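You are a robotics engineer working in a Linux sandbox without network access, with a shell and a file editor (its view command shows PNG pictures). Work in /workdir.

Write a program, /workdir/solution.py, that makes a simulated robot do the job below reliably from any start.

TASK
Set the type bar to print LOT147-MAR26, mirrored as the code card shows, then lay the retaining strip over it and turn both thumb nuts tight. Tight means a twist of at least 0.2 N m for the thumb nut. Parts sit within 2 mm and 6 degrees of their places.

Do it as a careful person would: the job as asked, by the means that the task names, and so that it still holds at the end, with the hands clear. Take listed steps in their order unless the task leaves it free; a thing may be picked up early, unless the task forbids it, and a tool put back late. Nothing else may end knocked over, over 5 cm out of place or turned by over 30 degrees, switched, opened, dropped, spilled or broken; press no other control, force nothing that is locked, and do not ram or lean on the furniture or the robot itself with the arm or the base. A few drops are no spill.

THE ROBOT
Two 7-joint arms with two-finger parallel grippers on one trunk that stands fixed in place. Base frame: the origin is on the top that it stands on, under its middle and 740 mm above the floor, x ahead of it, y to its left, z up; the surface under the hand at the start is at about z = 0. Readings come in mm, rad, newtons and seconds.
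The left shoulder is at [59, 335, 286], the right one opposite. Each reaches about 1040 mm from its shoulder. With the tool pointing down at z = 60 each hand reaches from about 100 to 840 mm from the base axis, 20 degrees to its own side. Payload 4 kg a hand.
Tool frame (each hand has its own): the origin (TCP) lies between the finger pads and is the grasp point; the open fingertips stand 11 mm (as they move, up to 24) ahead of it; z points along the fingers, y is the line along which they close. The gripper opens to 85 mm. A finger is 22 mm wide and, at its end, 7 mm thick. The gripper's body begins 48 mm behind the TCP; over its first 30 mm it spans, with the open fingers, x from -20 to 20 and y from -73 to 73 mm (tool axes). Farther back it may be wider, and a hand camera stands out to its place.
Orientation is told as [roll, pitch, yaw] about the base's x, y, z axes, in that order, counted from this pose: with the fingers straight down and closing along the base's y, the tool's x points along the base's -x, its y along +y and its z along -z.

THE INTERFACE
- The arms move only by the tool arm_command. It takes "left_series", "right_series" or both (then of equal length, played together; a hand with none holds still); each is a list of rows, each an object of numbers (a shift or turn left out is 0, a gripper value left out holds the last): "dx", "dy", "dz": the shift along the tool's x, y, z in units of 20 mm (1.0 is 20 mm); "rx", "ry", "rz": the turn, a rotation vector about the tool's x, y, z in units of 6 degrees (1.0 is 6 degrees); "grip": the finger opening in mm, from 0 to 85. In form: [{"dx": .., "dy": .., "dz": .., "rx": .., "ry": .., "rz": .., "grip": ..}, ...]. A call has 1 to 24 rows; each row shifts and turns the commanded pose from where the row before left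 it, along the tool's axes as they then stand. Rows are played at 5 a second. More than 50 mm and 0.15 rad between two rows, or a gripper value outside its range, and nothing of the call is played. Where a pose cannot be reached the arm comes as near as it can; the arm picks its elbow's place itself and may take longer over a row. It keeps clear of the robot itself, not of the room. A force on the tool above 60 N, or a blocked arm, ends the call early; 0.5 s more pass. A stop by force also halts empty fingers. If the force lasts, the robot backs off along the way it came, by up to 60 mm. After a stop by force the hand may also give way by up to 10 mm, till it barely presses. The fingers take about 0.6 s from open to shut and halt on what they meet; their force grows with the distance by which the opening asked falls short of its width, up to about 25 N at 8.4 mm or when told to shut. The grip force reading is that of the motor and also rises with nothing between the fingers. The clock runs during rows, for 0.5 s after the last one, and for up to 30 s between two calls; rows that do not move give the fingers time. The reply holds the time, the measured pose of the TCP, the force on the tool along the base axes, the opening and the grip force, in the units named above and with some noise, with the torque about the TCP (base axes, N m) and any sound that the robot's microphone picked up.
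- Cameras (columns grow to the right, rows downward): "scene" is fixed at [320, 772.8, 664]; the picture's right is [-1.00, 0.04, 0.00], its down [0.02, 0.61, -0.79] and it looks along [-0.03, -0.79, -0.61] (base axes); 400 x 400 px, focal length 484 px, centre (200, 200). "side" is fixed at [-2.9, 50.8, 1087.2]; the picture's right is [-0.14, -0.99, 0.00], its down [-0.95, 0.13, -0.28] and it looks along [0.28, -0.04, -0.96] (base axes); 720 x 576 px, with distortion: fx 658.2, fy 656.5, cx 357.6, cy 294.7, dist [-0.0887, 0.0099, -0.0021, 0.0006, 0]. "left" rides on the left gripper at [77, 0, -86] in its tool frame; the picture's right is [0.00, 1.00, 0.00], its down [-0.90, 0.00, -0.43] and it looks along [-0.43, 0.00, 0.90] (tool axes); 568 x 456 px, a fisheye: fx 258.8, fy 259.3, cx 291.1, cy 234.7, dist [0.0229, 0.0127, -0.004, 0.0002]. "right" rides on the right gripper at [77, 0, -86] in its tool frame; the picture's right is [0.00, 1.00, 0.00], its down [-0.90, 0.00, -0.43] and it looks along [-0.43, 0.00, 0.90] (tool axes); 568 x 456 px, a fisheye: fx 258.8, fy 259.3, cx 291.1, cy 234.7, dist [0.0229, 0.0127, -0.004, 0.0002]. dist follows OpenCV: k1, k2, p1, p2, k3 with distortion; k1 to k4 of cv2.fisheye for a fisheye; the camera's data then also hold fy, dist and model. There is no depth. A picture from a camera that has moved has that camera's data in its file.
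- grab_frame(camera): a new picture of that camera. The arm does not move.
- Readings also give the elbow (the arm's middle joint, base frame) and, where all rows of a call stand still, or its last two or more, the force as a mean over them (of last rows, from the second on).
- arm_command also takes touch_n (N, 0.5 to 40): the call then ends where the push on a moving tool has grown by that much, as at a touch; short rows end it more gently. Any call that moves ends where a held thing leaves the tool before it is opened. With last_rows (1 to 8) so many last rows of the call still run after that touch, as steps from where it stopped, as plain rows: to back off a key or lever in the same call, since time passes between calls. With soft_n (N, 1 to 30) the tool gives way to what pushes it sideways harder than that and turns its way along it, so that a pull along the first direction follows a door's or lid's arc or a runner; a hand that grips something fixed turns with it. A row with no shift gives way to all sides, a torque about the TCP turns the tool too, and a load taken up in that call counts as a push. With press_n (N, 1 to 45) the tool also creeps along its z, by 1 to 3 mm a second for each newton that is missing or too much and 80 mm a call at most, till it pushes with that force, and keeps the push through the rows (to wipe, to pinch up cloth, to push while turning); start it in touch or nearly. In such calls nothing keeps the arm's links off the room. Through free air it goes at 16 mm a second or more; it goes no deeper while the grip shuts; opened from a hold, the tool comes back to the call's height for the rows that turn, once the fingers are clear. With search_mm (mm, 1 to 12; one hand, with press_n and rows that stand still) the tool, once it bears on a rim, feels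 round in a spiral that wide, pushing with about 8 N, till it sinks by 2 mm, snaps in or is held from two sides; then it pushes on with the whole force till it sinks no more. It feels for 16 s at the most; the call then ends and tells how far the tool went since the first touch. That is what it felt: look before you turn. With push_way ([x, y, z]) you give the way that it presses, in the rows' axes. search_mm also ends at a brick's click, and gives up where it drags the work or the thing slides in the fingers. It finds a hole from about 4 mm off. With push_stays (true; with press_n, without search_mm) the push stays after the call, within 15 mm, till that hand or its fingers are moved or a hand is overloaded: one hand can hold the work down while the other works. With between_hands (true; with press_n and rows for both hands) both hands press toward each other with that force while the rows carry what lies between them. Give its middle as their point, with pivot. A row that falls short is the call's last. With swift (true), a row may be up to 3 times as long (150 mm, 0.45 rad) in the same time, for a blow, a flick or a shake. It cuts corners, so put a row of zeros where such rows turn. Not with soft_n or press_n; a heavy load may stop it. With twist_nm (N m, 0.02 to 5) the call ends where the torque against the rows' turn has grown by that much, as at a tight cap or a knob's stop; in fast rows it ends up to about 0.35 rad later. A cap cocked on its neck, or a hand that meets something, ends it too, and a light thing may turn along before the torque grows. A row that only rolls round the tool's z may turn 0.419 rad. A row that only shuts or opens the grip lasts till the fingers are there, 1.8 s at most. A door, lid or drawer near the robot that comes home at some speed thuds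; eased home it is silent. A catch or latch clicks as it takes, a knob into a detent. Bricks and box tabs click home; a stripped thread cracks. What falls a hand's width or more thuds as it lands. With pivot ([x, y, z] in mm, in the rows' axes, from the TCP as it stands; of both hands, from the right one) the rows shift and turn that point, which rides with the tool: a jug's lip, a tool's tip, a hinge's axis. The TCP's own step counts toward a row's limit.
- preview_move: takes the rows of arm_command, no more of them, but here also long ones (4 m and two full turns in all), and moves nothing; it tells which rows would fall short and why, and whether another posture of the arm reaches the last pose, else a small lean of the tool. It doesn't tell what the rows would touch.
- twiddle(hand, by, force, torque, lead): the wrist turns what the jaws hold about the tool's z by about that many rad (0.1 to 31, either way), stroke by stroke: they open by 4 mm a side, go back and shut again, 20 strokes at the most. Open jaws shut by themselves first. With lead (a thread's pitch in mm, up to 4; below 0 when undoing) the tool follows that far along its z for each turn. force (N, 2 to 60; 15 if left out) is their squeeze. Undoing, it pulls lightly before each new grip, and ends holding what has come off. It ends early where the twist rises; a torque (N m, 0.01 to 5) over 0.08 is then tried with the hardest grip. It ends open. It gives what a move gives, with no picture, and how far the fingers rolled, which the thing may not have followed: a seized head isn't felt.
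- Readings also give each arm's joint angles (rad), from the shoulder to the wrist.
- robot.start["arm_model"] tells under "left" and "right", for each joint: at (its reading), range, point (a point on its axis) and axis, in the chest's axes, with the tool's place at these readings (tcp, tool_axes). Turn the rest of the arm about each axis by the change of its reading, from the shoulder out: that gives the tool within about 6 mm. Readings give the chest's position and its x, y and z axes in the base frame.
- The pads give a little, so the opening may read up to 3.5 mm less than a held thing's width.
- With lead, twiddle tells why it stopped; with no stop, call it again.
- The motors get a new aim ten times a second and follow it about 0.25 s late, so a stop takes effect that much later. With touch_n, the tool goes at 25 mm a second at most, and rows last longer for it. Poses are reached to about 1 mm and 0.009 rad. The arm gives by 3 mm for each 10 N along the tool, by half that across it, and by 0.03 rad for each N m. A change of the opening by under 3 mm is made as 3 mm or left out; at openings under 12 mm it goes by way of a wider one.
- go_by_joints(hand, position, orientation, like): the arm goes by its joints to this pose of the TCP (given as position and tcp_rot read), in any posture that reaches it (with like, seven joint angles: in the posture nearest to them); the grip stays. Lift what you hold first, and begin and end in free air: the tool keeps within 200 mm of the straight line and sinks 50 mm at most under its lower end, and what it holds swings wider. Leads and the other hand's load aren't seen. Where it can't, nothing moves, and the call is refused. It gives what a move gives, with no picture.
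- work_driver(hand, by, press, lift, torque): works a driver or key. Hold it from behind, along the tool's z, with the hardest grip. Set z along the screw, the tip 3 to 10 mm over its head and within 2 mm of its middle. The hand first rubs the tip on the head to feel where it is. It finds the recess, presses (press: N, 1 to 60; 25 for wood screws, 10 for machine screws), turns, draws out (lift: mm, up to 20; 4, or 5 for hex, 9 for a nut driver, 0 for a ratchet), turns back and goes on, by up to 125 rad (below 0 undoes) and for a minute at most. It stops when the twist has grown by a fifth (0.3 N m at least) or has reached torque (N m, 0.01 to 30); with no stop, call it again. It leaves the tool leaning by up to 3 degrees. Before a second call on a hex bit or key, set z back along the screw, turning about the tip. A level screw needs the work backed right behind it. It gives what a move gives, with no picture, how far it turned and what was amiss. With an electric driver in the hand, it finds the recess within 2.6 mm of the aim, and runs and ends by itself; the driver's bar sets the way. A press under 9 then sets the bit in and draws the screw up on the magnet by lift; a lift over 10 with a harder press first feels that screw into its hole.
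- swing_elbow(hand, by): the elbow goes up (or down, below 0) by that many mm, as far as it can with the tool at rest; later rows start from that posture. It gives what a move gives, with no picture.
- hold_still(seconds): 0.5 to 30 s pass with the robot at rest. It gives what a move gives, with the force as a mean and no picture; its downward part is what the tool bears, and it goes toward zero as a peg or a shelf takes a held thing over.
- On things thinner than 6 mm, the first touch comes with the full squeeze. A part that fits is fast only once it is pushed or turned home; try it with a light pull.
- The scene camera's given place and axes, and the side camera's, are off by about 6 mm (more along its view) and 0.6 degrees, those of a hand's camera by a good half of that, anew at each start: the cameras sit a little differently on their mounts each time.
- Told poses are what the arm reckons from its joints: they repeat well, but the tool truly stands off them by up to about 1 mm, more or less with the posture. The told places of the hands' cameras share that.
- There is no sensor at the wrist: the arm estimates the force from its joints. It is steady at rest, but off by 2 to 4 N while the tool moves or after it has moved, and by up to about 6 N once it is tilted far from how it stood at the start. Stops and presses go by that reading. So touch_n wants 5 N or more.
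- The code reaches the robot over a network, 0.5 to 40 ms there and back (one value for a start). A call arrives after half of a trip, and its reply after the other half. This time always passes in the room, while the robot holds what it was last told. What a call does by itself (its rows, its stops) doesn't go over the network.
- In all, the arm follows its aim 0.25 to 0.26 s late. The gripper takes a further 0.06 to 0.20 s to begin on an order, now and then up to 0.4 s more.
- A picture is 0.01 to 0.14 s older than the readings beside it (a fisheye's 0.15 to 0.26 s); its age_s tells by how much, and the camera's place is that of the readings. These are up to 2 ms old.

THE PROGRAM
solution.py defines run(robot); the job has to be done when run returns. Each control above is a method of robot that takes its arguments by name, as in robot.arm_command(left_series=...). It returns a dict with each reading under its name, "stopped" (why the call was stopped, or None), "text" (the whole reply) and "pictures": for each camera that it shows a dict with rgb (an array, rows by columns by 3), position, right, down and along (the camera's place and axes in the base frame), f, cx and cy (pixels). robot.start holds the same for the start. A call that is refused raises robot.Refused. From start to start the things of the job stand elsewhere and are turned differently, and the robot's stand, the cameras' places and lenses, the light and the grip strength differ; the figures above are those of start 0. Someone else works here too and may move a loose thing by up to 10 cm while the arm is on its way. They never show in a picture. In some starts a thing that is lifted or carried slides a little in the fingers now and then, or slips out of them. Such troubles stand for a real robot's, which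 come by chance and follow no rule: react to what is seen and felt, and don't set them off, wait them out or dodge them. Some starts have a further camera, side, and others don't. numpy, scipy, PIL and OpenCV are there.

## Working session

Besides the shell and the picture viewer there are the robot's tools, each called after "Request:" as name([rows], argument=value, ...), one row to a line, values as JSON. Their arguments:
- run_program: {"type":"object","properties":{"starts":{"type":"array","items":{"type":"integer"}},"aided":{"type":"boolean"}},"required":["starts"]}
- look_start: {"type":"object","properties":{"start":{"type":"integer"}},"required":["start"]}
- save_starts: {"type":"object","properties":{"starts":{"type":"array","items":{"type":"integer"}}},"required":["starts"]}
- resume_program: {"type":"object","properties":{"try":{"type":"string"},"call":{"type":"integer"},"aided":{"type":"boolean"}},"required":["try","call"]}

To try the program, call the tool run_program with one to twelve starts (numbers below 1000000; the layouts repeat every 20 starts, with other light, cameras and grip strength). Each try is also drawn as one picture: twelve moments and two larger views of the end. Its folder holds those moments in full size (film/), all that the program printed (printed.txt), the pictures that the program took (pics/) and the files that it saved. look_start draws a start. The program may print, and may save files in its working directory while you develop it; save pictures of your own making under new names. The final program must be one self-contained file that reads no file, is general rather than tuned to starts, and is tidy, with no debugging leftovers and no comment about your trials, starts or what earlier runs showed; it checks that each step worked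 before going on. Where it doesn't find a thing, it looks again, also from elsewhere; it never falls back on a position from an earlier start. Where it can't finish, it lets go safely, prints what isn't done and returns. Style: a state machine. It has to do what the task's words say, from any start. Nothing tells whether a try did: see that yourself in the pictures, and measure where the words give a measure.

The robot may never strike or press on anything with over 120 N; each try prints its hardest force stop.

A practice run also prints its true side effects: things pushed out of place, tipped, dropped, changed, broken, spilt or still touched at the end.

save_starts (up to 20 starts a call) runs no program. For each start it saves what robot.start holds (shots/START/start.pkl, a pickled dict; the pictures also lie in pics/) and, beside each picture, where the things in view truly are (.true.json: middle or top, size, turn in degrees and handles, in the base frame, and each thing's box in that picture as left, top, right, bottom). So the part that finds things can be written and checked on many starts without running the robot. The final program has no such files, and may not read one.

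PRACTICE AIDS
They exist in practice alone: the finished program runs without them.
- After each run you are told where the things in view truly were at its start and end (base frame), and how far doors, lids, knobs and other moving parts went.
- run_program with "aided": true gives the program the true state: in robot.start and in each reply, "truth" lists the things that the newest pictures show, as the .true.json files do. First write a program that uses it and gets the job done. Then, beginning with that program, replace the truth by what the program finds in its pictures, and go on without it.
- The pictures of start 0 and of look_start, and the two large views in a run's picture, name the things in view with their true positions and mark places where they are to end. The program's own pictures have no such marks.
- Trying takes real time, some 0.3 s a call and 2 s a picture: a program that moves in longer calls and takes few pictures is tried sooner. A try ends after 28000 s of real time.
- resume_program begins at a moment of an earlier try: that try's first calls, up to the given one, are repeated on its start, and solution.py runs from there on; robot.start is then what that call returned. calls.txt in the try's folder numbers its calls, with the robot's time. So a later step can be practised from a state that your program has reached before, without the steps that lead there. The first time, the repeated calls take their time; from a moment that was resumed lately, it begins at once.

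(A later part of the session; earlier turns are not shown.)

```bash
cd /workdir; ls runs/003_start0 runs/003_start0/*/ | head -100; cut -c1-400 runs/003_start0/printed.txt | head -70; head runs/003_start0/calls.txt
```

```text
runs/003_start0:
calls.txt
film
film.png
pics
printed.txt
snap_000.pkl
snap_001.pkl
snap_002.pkl
snap_003.pkl
snap_004.pkl
snap_005.pkl
snap_006.pkl
snap_007.pkl
snap_008.pkl
snap_009.pkl
snap_010.pkl
snap_011.pkl
snap_012.pkl
snap_013.pkl
snap_014.pkl
snap_015.pkl
snap_016.pkl
snap_017.pkl
snap_018.pkl
snap_019.pkl
snap_020.pkl
solution.py

runs/003_start0/film/:
00_0s.png
01_5s.png
02_5s.png
03_12s.png
04_19s.png
05_25s.png
06_25s.png
07_30s.png
08_36s.png
09_42s.png
10_42s.png
11_46s.png

runs/003_start0/pics/:
000_left.json
000_left.png
000_right.json
000_right.png
000_scene.json
000_scene.png
000_side.json
000_side.png
002_left.json
002_left.png
004_right.json
004_right.png
007_right.json
007_right.png
009_right.json
009_right.png
011_right.json
011_right.png
014_right.json
014_right.png
016_right.json
016_right.png
018_right.json
018_right.png
021_right.json
021_right.png
024_right.json
024_right.png
027_right.json
027_right.png
029_right.json
029_right.png
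032_right.json
032_right.png
034_right.json
034_right.png
036_right.json
036_right.png
039_right.json
039_right.png
041_right.json
041_right.png
043_right.json
043_right.png
045_right.json
045_right.png
049_right.json
049_right.png
051_right.json
051_right.png
[{'name': 'letter l slug', 'centre': [297.0, -284.0, 21.0], 'size': [14.0, 24.0, 34.0], 'yaw': -86.0, 'tilt': 0, 'foot_top_z': [4.0, 38.0]}, {'name': 'letter o slug', 'centre': [239.0, -285.0, 21.0], 'size': [14.0, 24.0, 34.0], 'yaw': -93.0, 'tilt': 0, 'foot_top_z': [4.0, 38.0]}, {'name': 'letter t slug', 'centre': [299.0, 251.0, 21.0], 'size': [14.0, 24.0, 34.0], 'yaw': 84.0, 'tilt': 0, 'foot_top
['Refused', 'start']
left go [420. 200. 330.] err [0.3 0.9 0.1] [ 0.  -0.1  0. ] q [-0.253, -0.094, -0.679, 1.946, 0.157, 0.876, 2.627] F [-0.5, -0.7, 2.7] w 85.1 t 1.4 None [] rt 1.4
time: 1.4
left_position: [420.3, 200.9, 330.1]
left_tcp_rot: [0.0, -0.438, 0.0]
left_ft_force: [-0.5, -0.7, 2.7]
left_ft_torque: [0.05, 0.01, -0.19]
left_gripper_width: 85.1
left_grasp_force: 0.2
left_joint angles: [-0.253, -0.094, -0.679, 1.946, 0.157, 0.876, 2.627]
left_elbow: [16.0, 326.0, 704.0]
right_position: [415.4, -197.5, 341.0]
right_tcp_rot: [0.0, 0.0, 0.0]
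right_ft_force: [0.5, 0.5, 0.0]
right_ft_torque: [-0.09, 0.04, -0.02]
right_gripper_width: 85.1
right_grasp_force: 0.1
right_joint angles: [-0.515, 0.387, -1.244, 1.541, 0.368, 1.477, 2.398]
right_elbow: [189.0, -414.0, 678.0]
left joints allow a turn about the tool's z of: [0.349, -6.283]
chest position: [-0.1, 0.1, 285.8]
chest axes: [[1.0, 0.0, 0.0], [0.0, 1.0, 0.0], [0.0, 0.0, 1.0]]
['stopped', 'text', 'time', 'left_position', 'left_tcp_rot', 'left_ft_force', 'left_ft_torque', 'left_gripper_width', 'left_grasp_force', 'left_joint angles', 'left_elbow', 'right_position', 'right_tcp_rot', 'right_ft_force', 'right_ft_torque', 'right_gripper_width', 'right_grasp_force', 'right_joint angles', 'right_elbow', "left joints allow a turn about the tool's z of", 'chest position', 'chest
snap 0 left card rt 2.5 None
taken
['stopped', 'text', 'taken', 'truth', 'pictures']
right go [ 420. -240.  300.] err [0.1 0.4 0.1] [ 0.1   0.13 -0.07] q [-1.478, 0.202, -1.993, 2.051, 0.522, 0.841, 2.367] F [-2.0, 1.4, -1.8] w 85.1 t 3.2 None [] rt 1.7
snap 1 right leaflet rt 1.8 None
right go [ 440. -240.  220.] err [-0.4 -0.7  0. ] [ 0.   -0.11  0.17] q [-0.672, 0.257, -1.155, 2.115, 0.625, 0.684, 2.265] F [-0.5, -0.2, -0.4] w 85.1 t 5.5 None [] rt 2.7
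snap 2 right leaflet rt 2.0 None
right go [ 440. -150.  220.] err [ 0.6  0.3 -0.8] [-0.11  0.    0.08] q [-0.227, 0.346, -1.021, 2.005, 0.754, 0.82, 1.92] F [-1.2, 1.3, -0.4] w 85.1 t 6.6 None [] rt 1.1
snap 3 right leaflet rt 1.8 None
right go [ 300. -300.  120.] err [-0.4  0.6  0.7] [-0.11 -0.29 -0.  ] q [-0.766, 0.403, -1.124, 2.388, 0.618, 0.665, 2.309] F [-0.6, 0.6, 0.2] w 85.1 t 8.7 None [] rt 2.1
snap 4 right tray rt 1.9 None
right go [ 270. -300.  120.] err [ 0.1  0.7 -0.1] [ 0.29  0.29 -0.41] q [-0.503, 0.204, -0.721, 2.466, 0.251, 0.539, 1.14] F [-1.3, 1.7, 0.3] w 85.1 t 11.8 None [] rt 2.8
snap 5 right tray rt 2.0 None
right go [ 297. -284.   65.] err [ 0.1 -0.4 -0.2] [-0.17 -0.    0.1 ] q [-0.159, 0.424, -0.442, 2.473, 0.578, 0.333, 0.773] F [-0.3, 0.2, -1.2] w 85.1 t 12.9 None [] rt 1.5
snap 6 right tray rt 1.8 None
right go [ 270. -300.  120.] err [-0.4  0.  -0.1] [0.29 0.11 0.09] q [-0.058, 0.145, -0.206, 2.484, 0.049, 0.518, -0.187] F [1.0, 0.3, -0.6] w 85.1 t 15.9 None [] rt 2.7
snap 7 right tray rt 1.9 None
right go [ 270. -300.  120.] err [ 0.  -0.4  0.8] [-0.23 -0.29 -0.22] q [0.202, 0.127, 0.07, 2.494, -0.01, 0.515, -1.696] F [0.4, 0.7, -1.0] w 85.1 t 18.9 None [] rt 2.7
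snap 8 right tray rt 2.1 None
left go [330. 330. 250.] err [-0.3 -0.3 -0.1] [-0.23  0.11 -0.11] q [1.056, -0.079, 1.016, 2.1, 0.073, 1.087, 3.07] F [-2.3, 0.7, 0.0] w 85.1 t 21.6 None [] rt 2.7
right go [230. -80. 120.] err [-0.3  0.2 -0.7] [-0.29 -0.11 -0.16] q [0.894, 0.305, -0.099, 2.232, 0.059, 0.609, -2.613] F [0.7, 0.6, -0.8] w 85.1 t 23.2 None [] rt 1.4
snap 9 right bar rt 1.7 None
right go [230.  50. 120.] err [-0.3  0.7  1. ] [0.29 0.4  0.3 ] q [1.075, 0.494, -0.093, 1.883, 0.051, 0.764, -2.758] F [1.0, 0.7, -1.8] w 85.1 t 24.5 None [] rt 1.1
snap 10 right bar rt 1.8 None
right go [230. -80. 120.] err [ 0.4 -0.6  0.1] [ 0.4  -0.4  -0.09] q [0.541, 0.346, -0.532, 2.234, 0.304, 0.62, -1.299] F [-0.6, 0.3, 0.4] w 85.1 t 27.5 None [] rt 2.6
snap 11 right bar rt 1.7 None
right go [230. -80. 120.] err [ 0.   0.  -0.8] [-0.11  0.17  0.22] q [0.222, 0.504, -1.0, 2.213, 0.637, 0.749, -0.08] F [-0.7, 0.4, -0.6] w 85.1 t 30.5 None [] rt 2.7
snap 12 right bar rt 1.8 None
right go [230. -80.  70.] err [-0.1 -0.3  0. ] [-0.17  0.29 -0.01] q [0.368, 0.595, -0.819, 2.272, 0.806, 0.6, -0.234] F [1.5, -0.4, 0.0] w 85.1 t 31.5 None [] rt 1.0
snap 13 right bar rt 1.7 None
right go [230.  80.  70.] err [ 0.5  0.3 -0.6] [-0.4  -0.11 -0.01] q [0.677, 0.801, -0.792, 1.812, 0.745, 0.864, -0.265] F [-1.4, 1.0, -1.0] w 85.1 t 32.9 None [] rt 1.3
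snap 14 right bar rt 1.7 None
right go [260.   0. 150.] err [-0.8 -0.3  0.7] [ 0.4  -0.23  0.  ] q [0.213, 0.822, -1.353, 1.927, 0.894, 1.171, 1.229] F [0.0, 1.5, -2.4] w 85.1 t 35.9 None [] rt 2.6
snap 15 right bar rt 2.0 None
right go [260. -80.  70.] err [-0.7 -0.8  0. ] [ 0.17  0.23 -0.23] q [0.089, 0.885, -1.244, 2.218, 1.115, 0.946, 1.098] F [-1.7, -0.1, -0.9] w 85.1 t 37.2 None [] rt 1.3
snap 16 right bar rt 1.8 None
right go [260.  80.  70.] err [ 0.4 -0.1 -0.4] [-0.17 -0.17 -0.23] q [0.473, 1.014, -1.152, 1.768, 1.045, 1.117, 1.143] F [-0.1, 0.9, -0.2] w 85.1 t 39.3 None [] rt 2.0
snap 17 right bar rt 1.9 None
right go [320.  24.  40.] err [-0.2 -0.3  0.4] [-0.    0.11  0.4 ] q [0.281, 1.054, -1.133, 1.847, 1.126, 1.059, 1.255] F [-0.7, 1.1, -0.7] w 85.1 t 40.4 None [] rt 1.3
snap 18 right nut rt 1.8 None
right go [320.  24.  80.] err [ 0.6  1.3 -1.5] [ 0.    0.   -0.11] q [0.262, 0.993, -1.187, 1.817, 1.042, 1.119, 1.3] F [0.5, 2.5, -0.8] w 85.1 t 42.0 None [] rt 1.3
right go [400. -80.  70.] err [0.  0.4 1. ] [ 0.    0.   -0.11] q [-0.066, 1.005, -1.213, 1.885, 1.084, 1.108, 1.543] F [0.3, 0.7, -0.3] w 85.1 t 43.9 None [] rt 2.1
snap 19 right strip rt 1.7 None
right go [420.   0. 140.] err [-0.8 -1.3  0. ] [ 0.    0.   -0.11] q [0.099, 0.976, -1.264, 1.588, 0.956, 1.307, 1.63] F [0.0, -0.6, -0.5] w 85.1 t 45.8 None [] rt 1.7
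snap 20 right strip rt 1.8 None
1 1.4 s arm_command
2 1.5 s grab_frame
3 3.2 s arm_command
4 3.3 s grab_frame
5 5.5 s arm_command
6 5.5 s grab_frame
7 6.6 s arm_command
8 6.7 s grab_frame
9 8.7 s arm_command
10 8.7 s grab_frame
```

```bash
cd /workdir; cat > dev/vw.py <<'E'
import pickle,cv2,numpy as np,sys
def load(run,i): return pickle.load(open(f'/workdir/runs/{run}/snap_{i:03d}.pkl','rb'))
def sheet(ims,cols,name,scale=1.0,rgb=True):
    ims=[cv2.resize(i,None,fx=scale,fy=scale,interpolation=cv2.INTER_CUBIC) if scale!=1 else i for i in ims]
    ims=[np.dstack([i]*3) if i.ndim==2 else i for i in ims]
    h=max(i.shape[0] for i in ims); w=max(i.shape[1] for i in ims)
    rows=(len(ims)+cols-1)//cols
    out=np.zeros((rows*(h+2),cols*(w+2),3),np.uint8)
    for k,i in enumerate(ims):
        r,c=divmod(k,cols); out[r*(h+2):r*(h+2)+i.shape[0],c*(w+2):c*(w+2)+i.shape[1]]=np.clip(i,0,255)
    cv2.imwrite('/workdir/v/'+name,out[...,::-1] if rgb else out)
E
cd dev; python3 - <<'E'
from vw import *
R='003_start0'
sheet([load(R,i)['rgb'][::-1,::-1] for i in range(4)],2,'a.png',1.7)
sheet([load(R,i)['rgb'] for i in range(4,10)],3,'b.png',1.15)
sheet([load(R,i)['rgb'] for i in range(12,21)],3,'c.png',1.15)
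E
```

```text
(no output)
```

View /workdir/v/a.png

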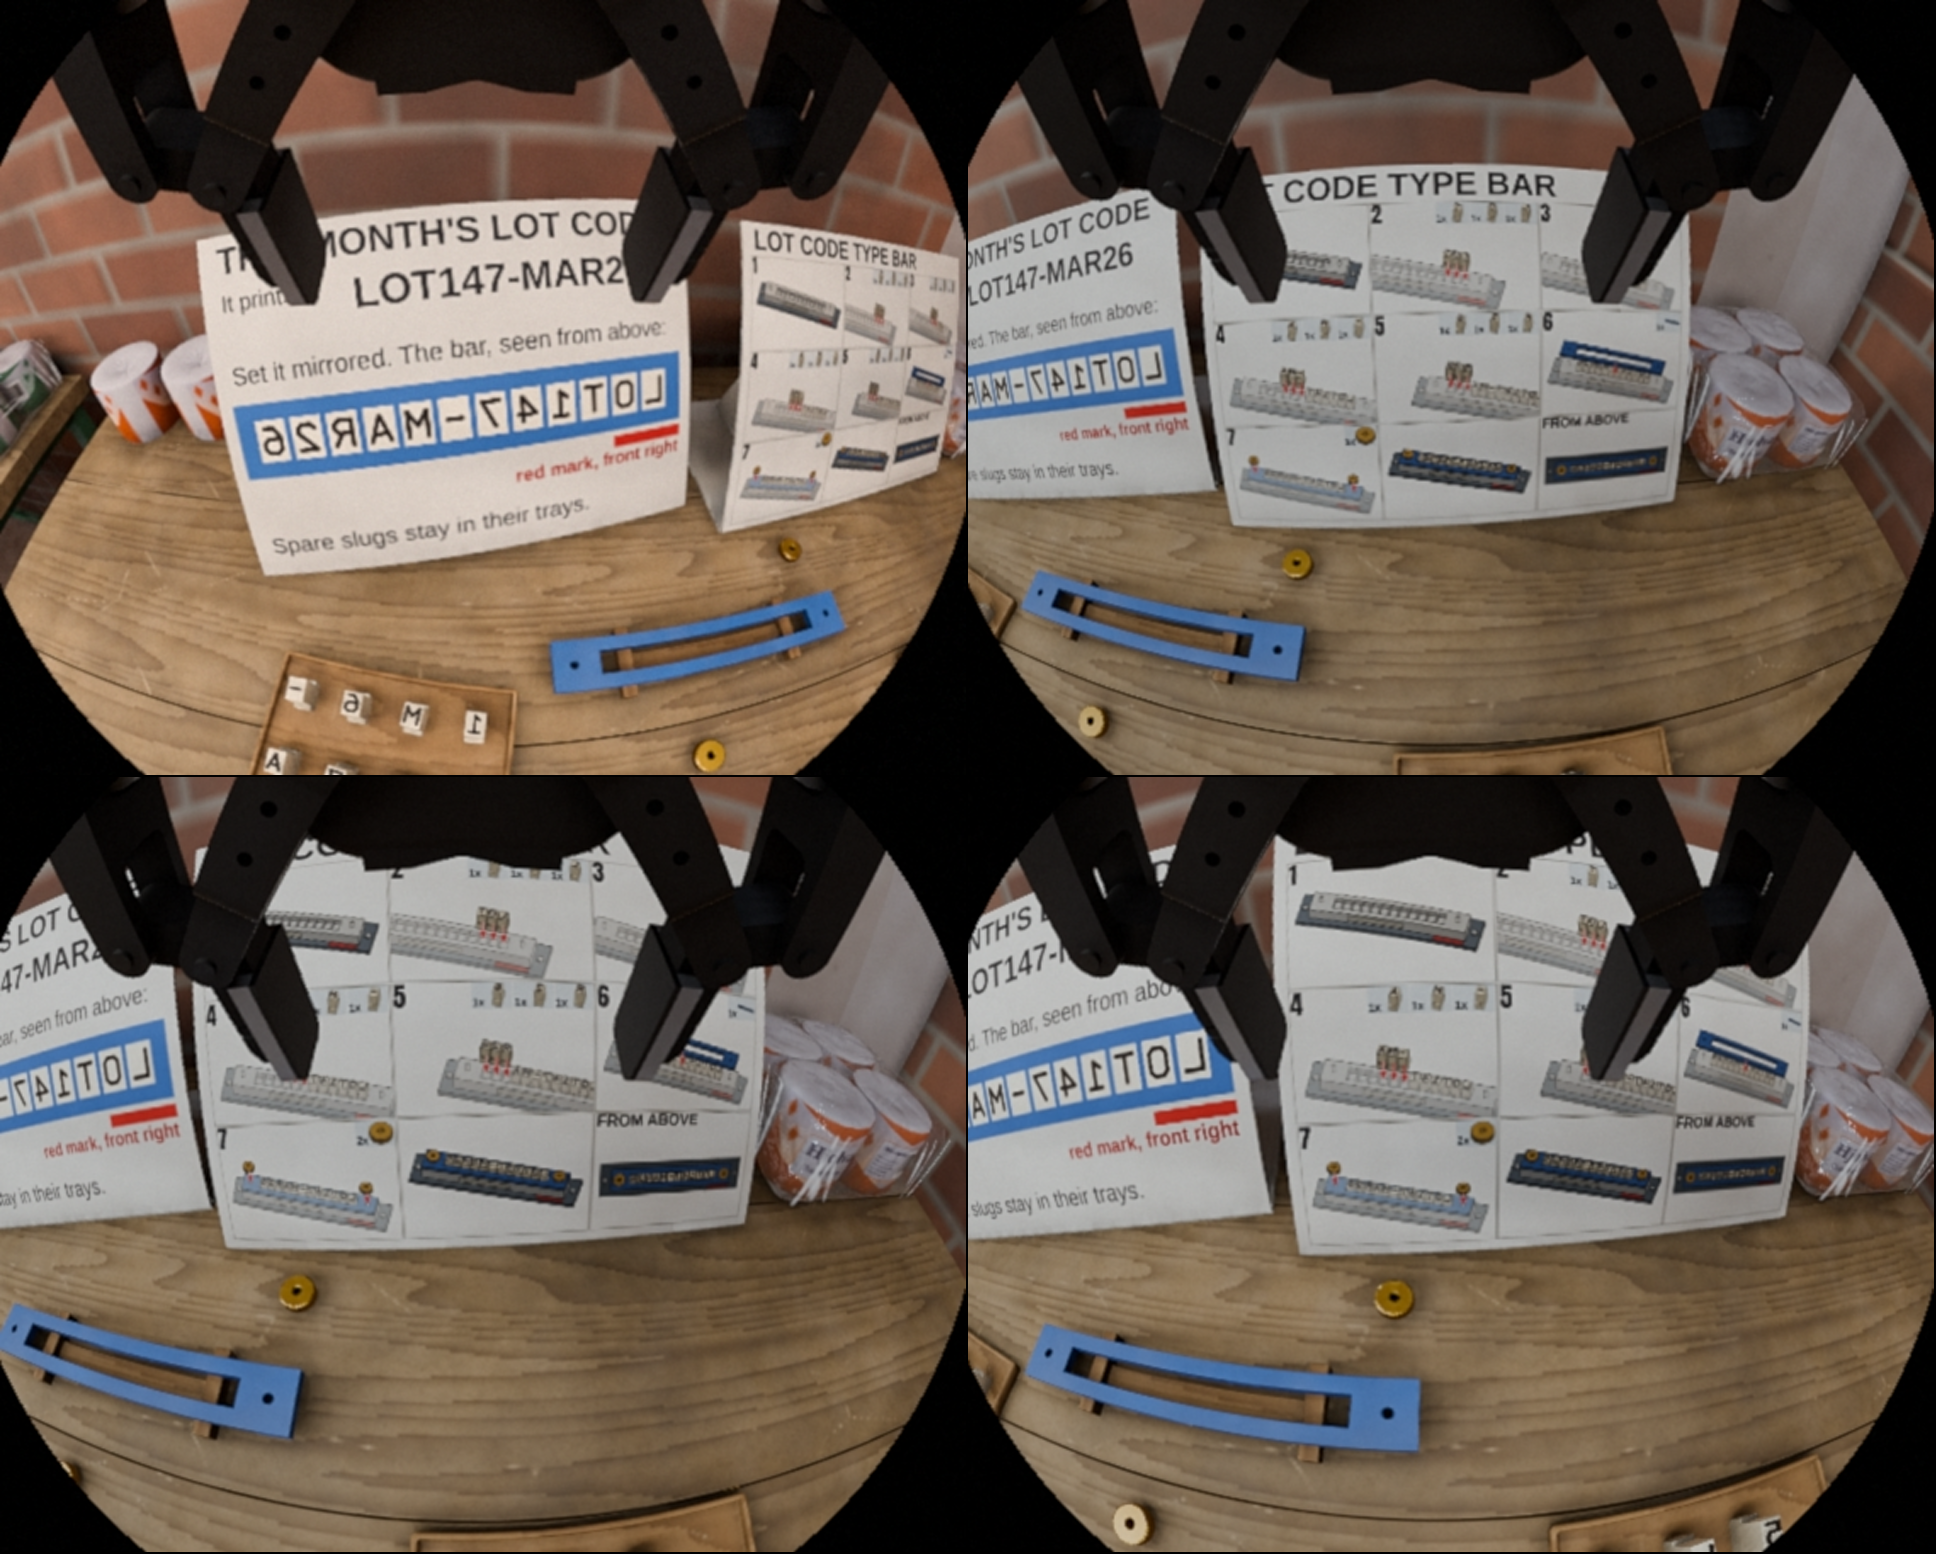

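View /workdir/v/b.png

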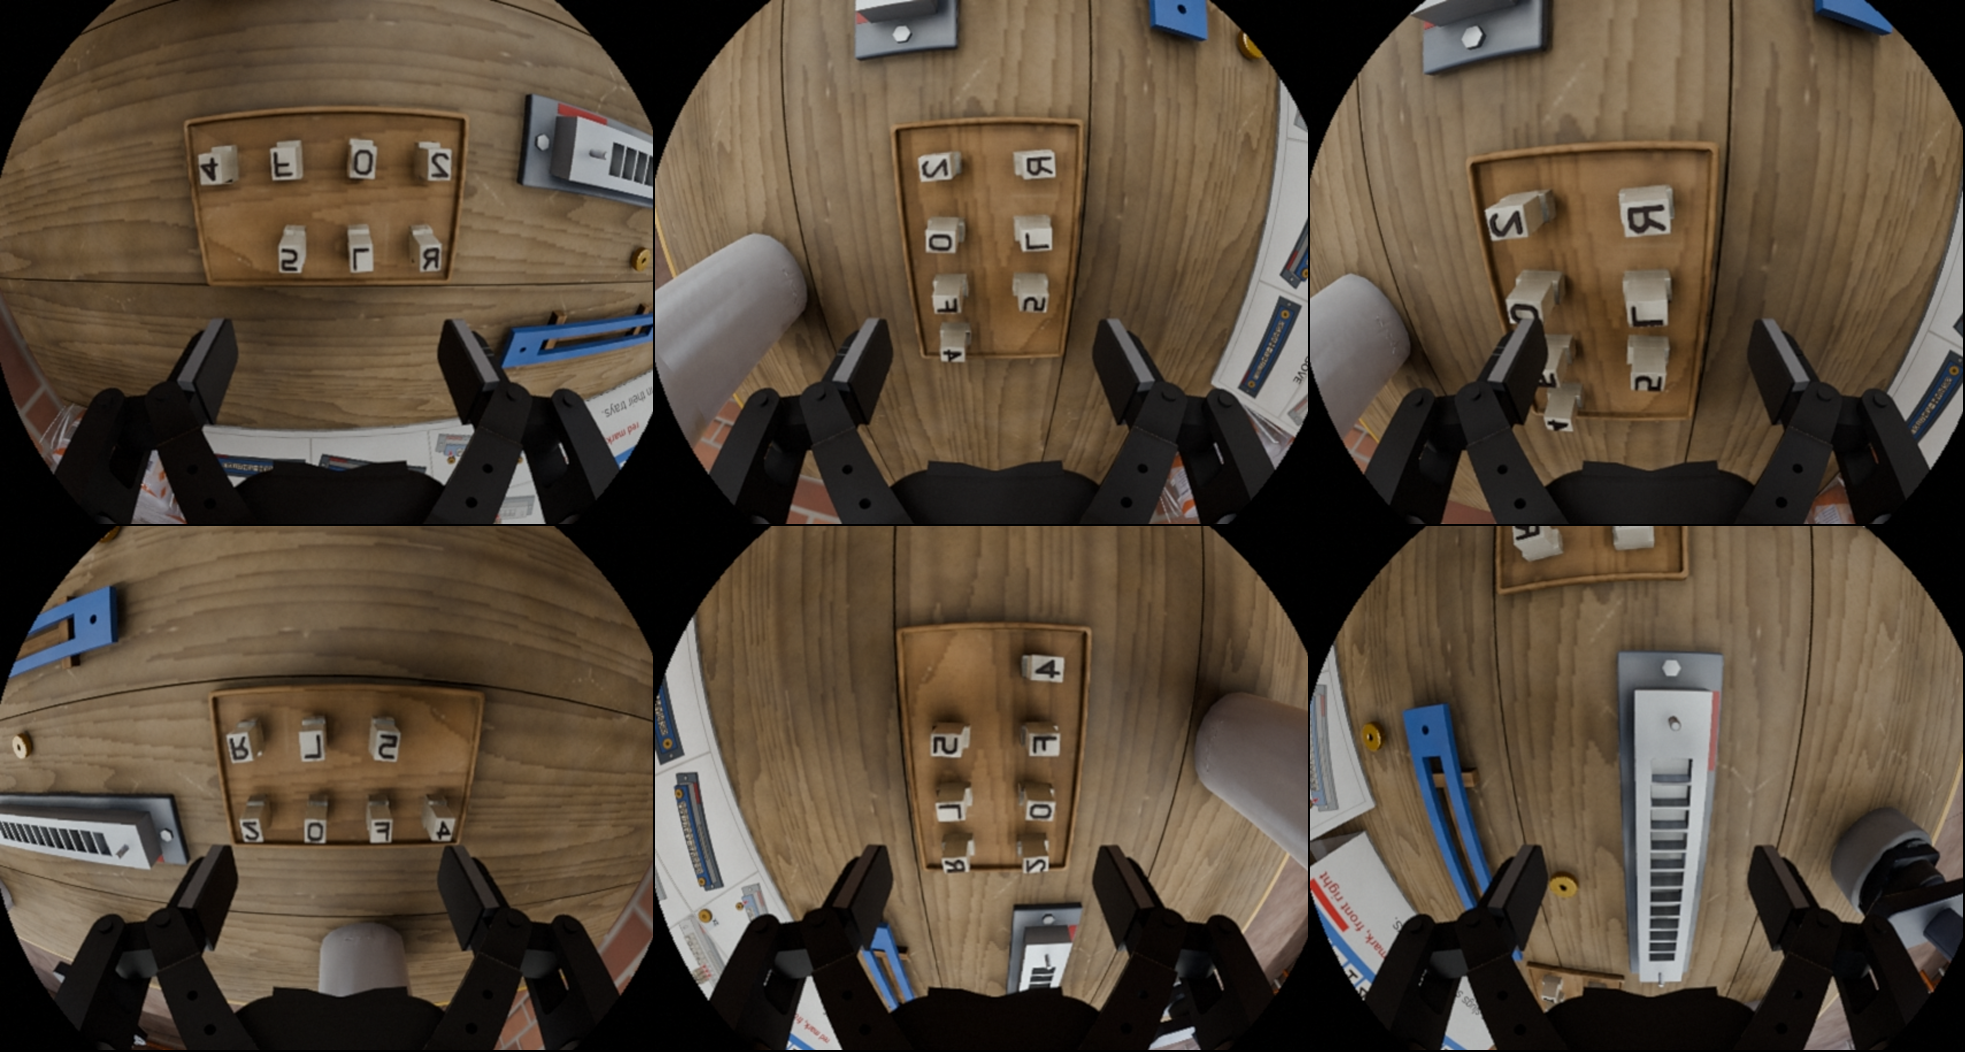

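View /workdir/v/c.png

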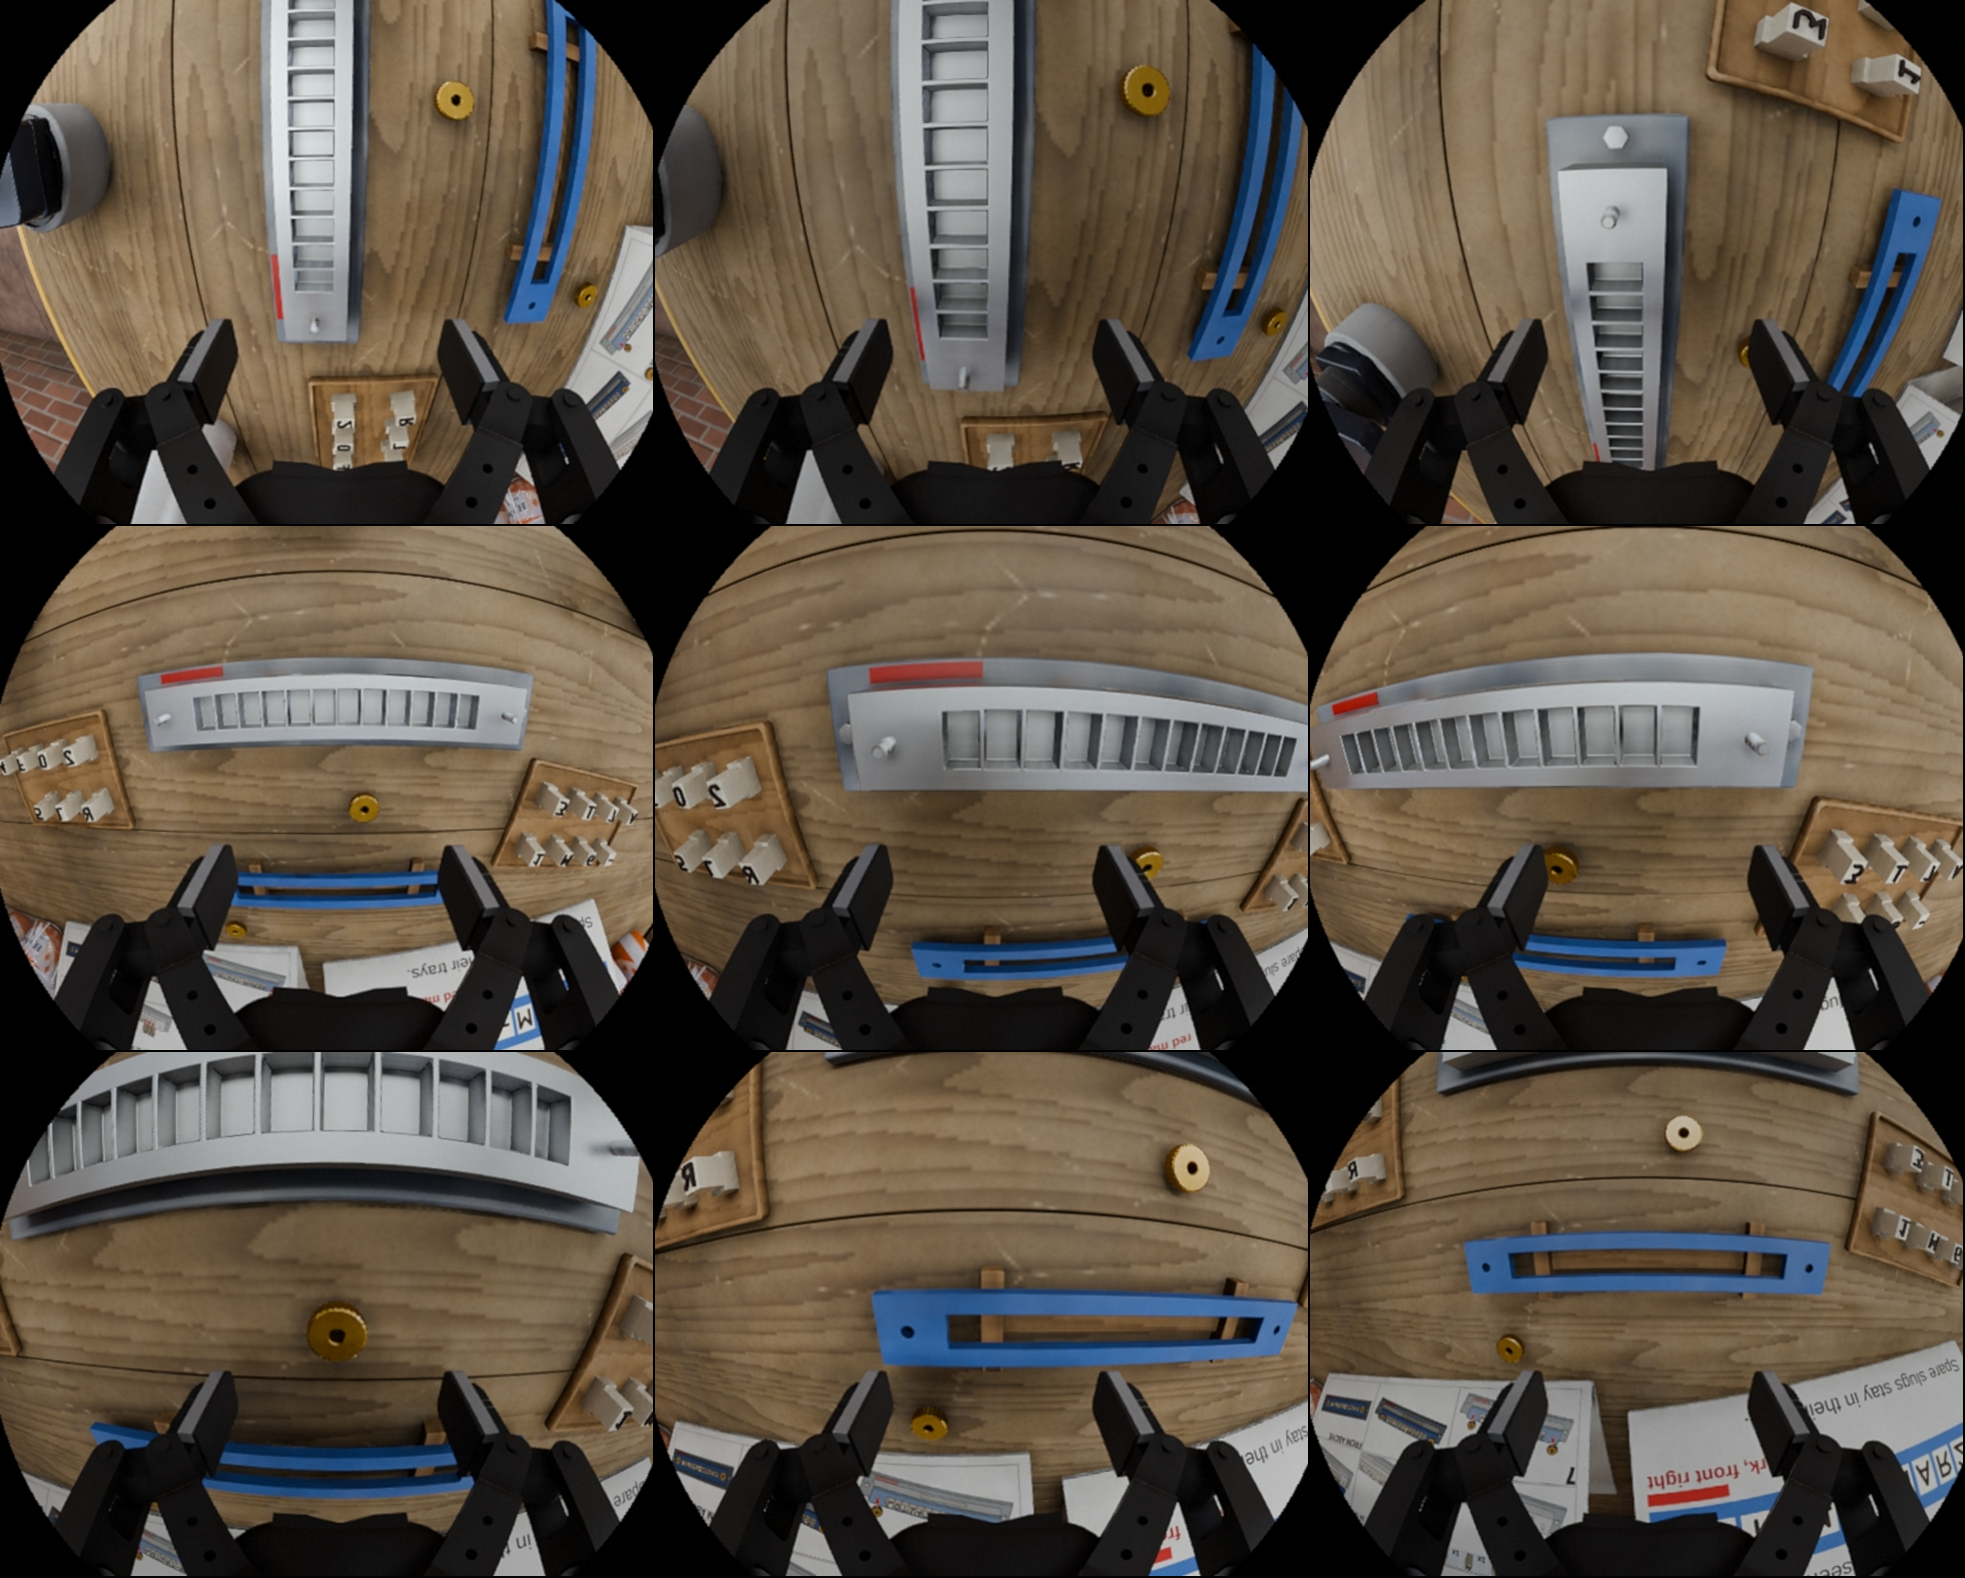

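```bash
cd /workdir/dev; cat > geo.py <<'E'
import numpy as np, cv2
from scipy.spatial.transform import Rotation as Rot
class Cam:
    def __init__(s,p,d=None):
        s.p=p; s.rgb=p['rgb']; s.R=np.array([p['right'],p['down'],p['along']],float).T
        u,_,v=np.linalg.svd(s.R); s.R=u@v
        s.c=np.array(p['position'],float)
        if d is not None:
            s.c=s.c+s.R@d[:3]; s.R=s.R@Rot.from_rotvec(d[3:6]).as_matrix()
        s.k=p['dist']; s.f=np.array([p['f'],p['fy']]); s.o=np.array([p['cx'],p['cy']])
    def proj(s,P):
        q=(np.asarray(P,float)-s.c)@s.R
        r=np.hypot(q[...,0],q[...,1])+1e-9; t=np.arctan2(r,q[...,2]); t2=t*t; k=s.k
        td=t*(1+t2*(k[0]+t2*(k[1]+t2*(k[2]+t2*k[3]))))
        return q[...,:2]*(td/r)[...,None]*s.f+s.o
    def ray(s,uv):
        m=(np.asarray(uv,float)-s.o)/s.f; td=np.linalg.norm(m,axis=-1)+1e-9; t=td.copy(); k=s.k
        for _ in range(8):
            t2=t*t; t=td/(1+t2*(k[0]+t2*(k[1]+t2*(k[2]+t2*k[3]))))
        d=np.concatenate([m*(np.sin(t)/td)[...,None],np.cos(t)[...,None]],-1)
        return d@s.R.T
    def hit(s,uv,z):
        d=s.ray(uv); return s.c+d*((z-s.c[2])/d[...,2])[...,None]
    def ortho(s,x0,x1,y0,y1,z,res):
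        # rows: x descending, cols: y descending
        X,Y=np.meshgrid(np.arange(x1,x0,-res),np.arange(y1,y0,-res),indexing='ij')
        uv=s.proj(np.dstack([X,Y,np.full_like(X,z,dtype=float)])).astype(np.float32)
        return cv2.remap(s.rgb,uv[...,0],uv[...,1],cv2.INTER_CUBIC)
E
python3 - <<'E'
from vw import *
R='003_start0'
a=load(R,6)['rgb'][130:390,140:400]
b=load(R,14)['rgb'][0:130,350:560]
c=load(R,17)['rgb'][220:360,400:568]
d=load(R,18)['rgb'][200:300,240:340]
e=load(R,14)['rgb'][90:290,190:340]
sheet([cv2.resize(x,None,fx=s,fy=s,interpolation=cv2.INTER_CUBIC) for x,s in[(a,3),(b,4),(c,5),(d,7),(e,4)]],2,'a.png',0.85)
E
```

```text
(no output)
```

View /workdir/v/a.png

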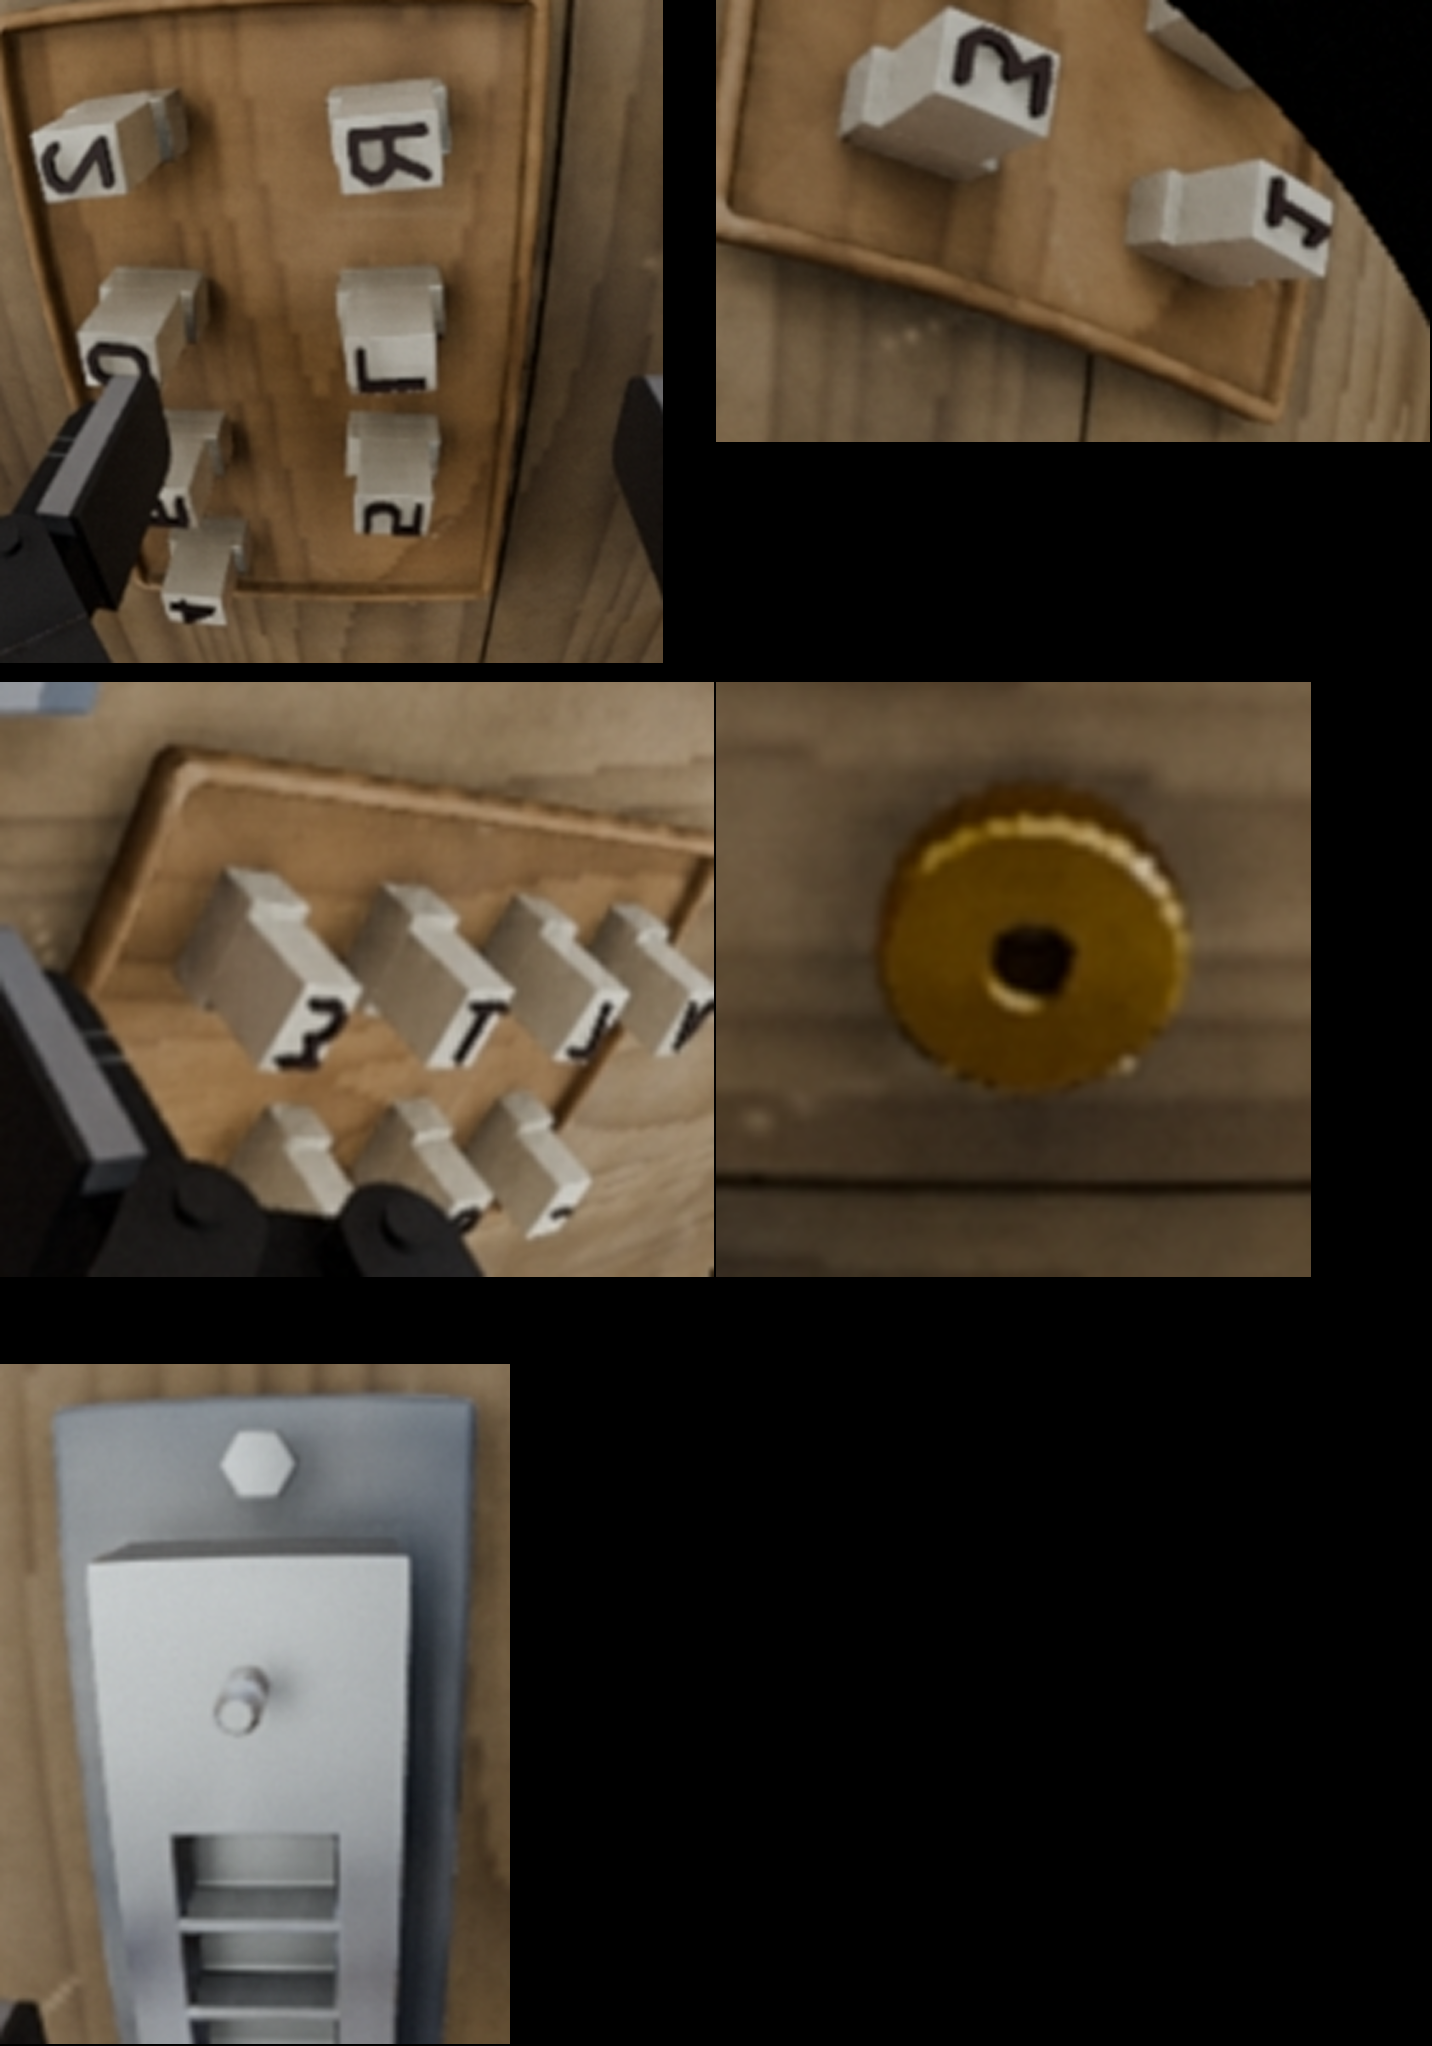

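```bash
cd /workdir/dev; cat > cal1.py <<'E'
from vw import *; from geo import *
from scipy.optimize import least_squares
import time
R='003_start0'
P=[load(R,i) for i in range(4,21)]
def feats(p,res=0.7):
    c=Cam(p); m=c.hit([284,200],0); h=c.c[2]*1.0
    x0,x1,y0,y1=m[0]-h,m[0]+h,m[1]-h,m[1]+h
    X,Y=np.meshgrid(np.arange(x1,x0,-res),np.arange(y1,y0,-res),indexing='ij')
    uv=c.proj(np.dstack([X,Y,0*X])).astype(np.float32)
    g=cv2.cvtColor(c.rgb,cv2.COLOR_RGB2GRAY).astype(np.float32)
    r=c.rgb.astype(int)
    ok=((r[...,0]>r[...,2]+12)&(r[...,0]>45)).astype(np.uint8)
    ok=cv2.erode(cv2.morphologyEx(ok,cv2.MORPH_CLOSE,np.ones((5,5))),np.ones((9,9)))
    o=cv2.remap(np.log(g+8),uv[...,0],uv[...,1],cv2.INTER_CUBIC)
    ok=cv2.remap(ok,uv[...,0],uv[...,1],cv2.INTER_NEAREST)
    o=cv2.GaussianBlur(o,(0,0),1)-cv2.GaussianBlur(o,(0,0),6)
    return o,ok,X,Y,uv
F=[feats(p) for p in P]
M=[]
res=0.7
for i in range(len(P)):
  for j in range(i+1,len(P)):
    a,b=F[i],F[j]
    pts=cv2.goodFeaturesToTrack(a[0],150,0.01,14,mask=a[1],blockSize=15)
    for u,v in pts[:,0].astype(int):
        x,y=a[2][v,u],a[3][v,u]
        vb=int(round((b[2][0,0]-x)/res)); ub=int(round((b[3][0,0]-y)/res))
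        w,s=16,14
        if min(u,v)<w or max(u,v)>a[0].shape[0]-w-2 or min(ub,vb)<w+s or max(ub,vb)>b[0].shape[0]-w-s-2: continue
        if not a[1][v-w:v+w+1,u-w:u+w+1].all() or not b[1][vb-w:vb+w+1,ub-w:ub+w+1].all(): continue
        c=cv2.matchTemplate(b[0][vb-w-s:vb+w+s+1,ub-w-s:ub+w+s+1],a[0][v-w:v+w+1,u-w:u+w+1],cv2.TM_CCOEFF_NORMED)
        _,mx,_,(du,dv)=cv2.minMaxLoc(c)
        if mx<0.8 or min(du,dv)<1 or max(du,dv)>2*s-1: continue
        f=lambda l,m,r:0.5*(l-r)/(l-2*m+r)
        cu=2*mx-c[dv,du-1]-c[dv,du+1]; cv_=2*mx-c[dv-1,du]-c[dv+1,du]
        if min(cu,cv_)<0.008: continue
        fu=du+f(*c[dv,du-1:du+2])-s+ub; fv=dv+f(*c[dv-1:dv+2,du])-s+vb
        pb=Cam(P[j]).proj([b[2][0,0]-fv*res,b[3][0,0]-fu*res,0])
        M.append((i,j,*a[4][v,u],*pb))
M=np.array(M); print(len(M))
I,J=M[:,0].astype(int),M[:,1].astype(int)
def resid(x,per=False):
    C=[Cam(p,x[:6]) for p in P]
    A=np.zeros((len(M),3));B=A.copy()
    for k,c in enumerate(C):
        c.o=c.o+x[7:9]; c.f=c.f*(1+x[9])
        if per: c.c=c.c+x[10+3*k:13+3*k]
        if (I==k).any(): A[I==k]=c.hit(M[I==k,2:4],x[6])
        if (J==k).any(): B[J==k]=c.hit(M[J==k,4:6],x[6])
    return (A-B)[:,:2]
for name,w,per in [('ext',1e3,False),('int',1e-3,False),('ext+per',1e3,True),('int+per',1e-3,True)]:
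    x0=np.zeros(10+(3*len(P) if per else 0))
    s=least_squares(lambda x:np.r_[resid(x,per).ravel(),x[6]*10,x[7:10]*w,x[10:]*0.5],x0,loss='cauchy',f_scale=0.4)
    r=np.linalg.norm(resid(s.x,per),axis=1)
    print(name,s.x[:3].round(2),np.degrees(s.x[3:6]).round(3),s.x[6:10].round(4),'med',np.median(r),np.percentile(r,[75,90]), 'before',np.median(np.linalg.norm(resid(x0,per),axis=1)))
    if per: print(s.x[10:].reshape(-1,3).round(2).T)
    if name=='ext+per': np.save('d0.npy',s.x)
E
time python3 cal1.py
```

```text
318
ext [-0.71 -0.38  5.47] [-0.06  -0.044 -0.101] [-0.0002  0.      0.     -0.0032] med 1.1963366002265081 [2.57768976 3.85284782] before 3.6720256903966617
int [-0.62 -0.34  5.53] [-0.119  0.077 -0.092] [-2.000e-04  6.315e-01  3.023e-01 -3.600e-03] med 1.18166494318177 [2.58536374 3.87378962] before 3.6720256903966617
ext+per [-1.12 -0.54  4.47] [-0.135  0.009 -0.13 ] [0.     0.     0.     0.0001] med 0.3584268046819814 [0.78374676 3.40649722] before 3.6720256903966617
[[-0.    0.66 -0.36 -0.3  -0.57  0.36  0.28 -0.18  0.53  0.1  -0.67 -0.55
   0.42  0.15 -0.17  0.31 -0.12]
 [ 0.    2.44  3.56  0.2  -3.51 -1.95 -1.16  0.58 -0.02 -0.41 -1.12 -0.38
   0.37  0.76  0.26 -0.28  0.21]
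 [-0.29 -0.06 -0.53  0.69  0.31  1.76 -1.03 -0.18 -0.19  0.03  1.37 -0.45
  -0.65  0.8  -0.12  0.28  0.33]]
int+per [-1.04  0.23  3.32] [-0.49   0.055 -0.134] [0.     0.3575 2.3531 0.0049] med 0.36052278846215563 [0.76720253 3.4743481 ] before 3.6720256903966617
[[-0.01  0.69 -0.37 -0.32 -0.64  0.4   0.55 -0.22  0.62  0.11 -0.87 -0.41
   0.47  0.04 -0.28  0.29 -0.06]
 [ 0.16  2.5   3.67  0.2  -3.38 -2.07 -1.25  0.41 -0.03 -0.37 -0.79 -0.39
   0.32  0.79  0.21 -0.29  0.19]
 [-0.39 -0.04 -0.95  0.61  0.31  1.68 -1.31 -0.23 -0.02 -0.05  1.69 -0.07
  -0.91  0.75 -0.49  0.13  0.74]]
real	0m46.262s
user	0m47.003s
sys	0m1.121s
```

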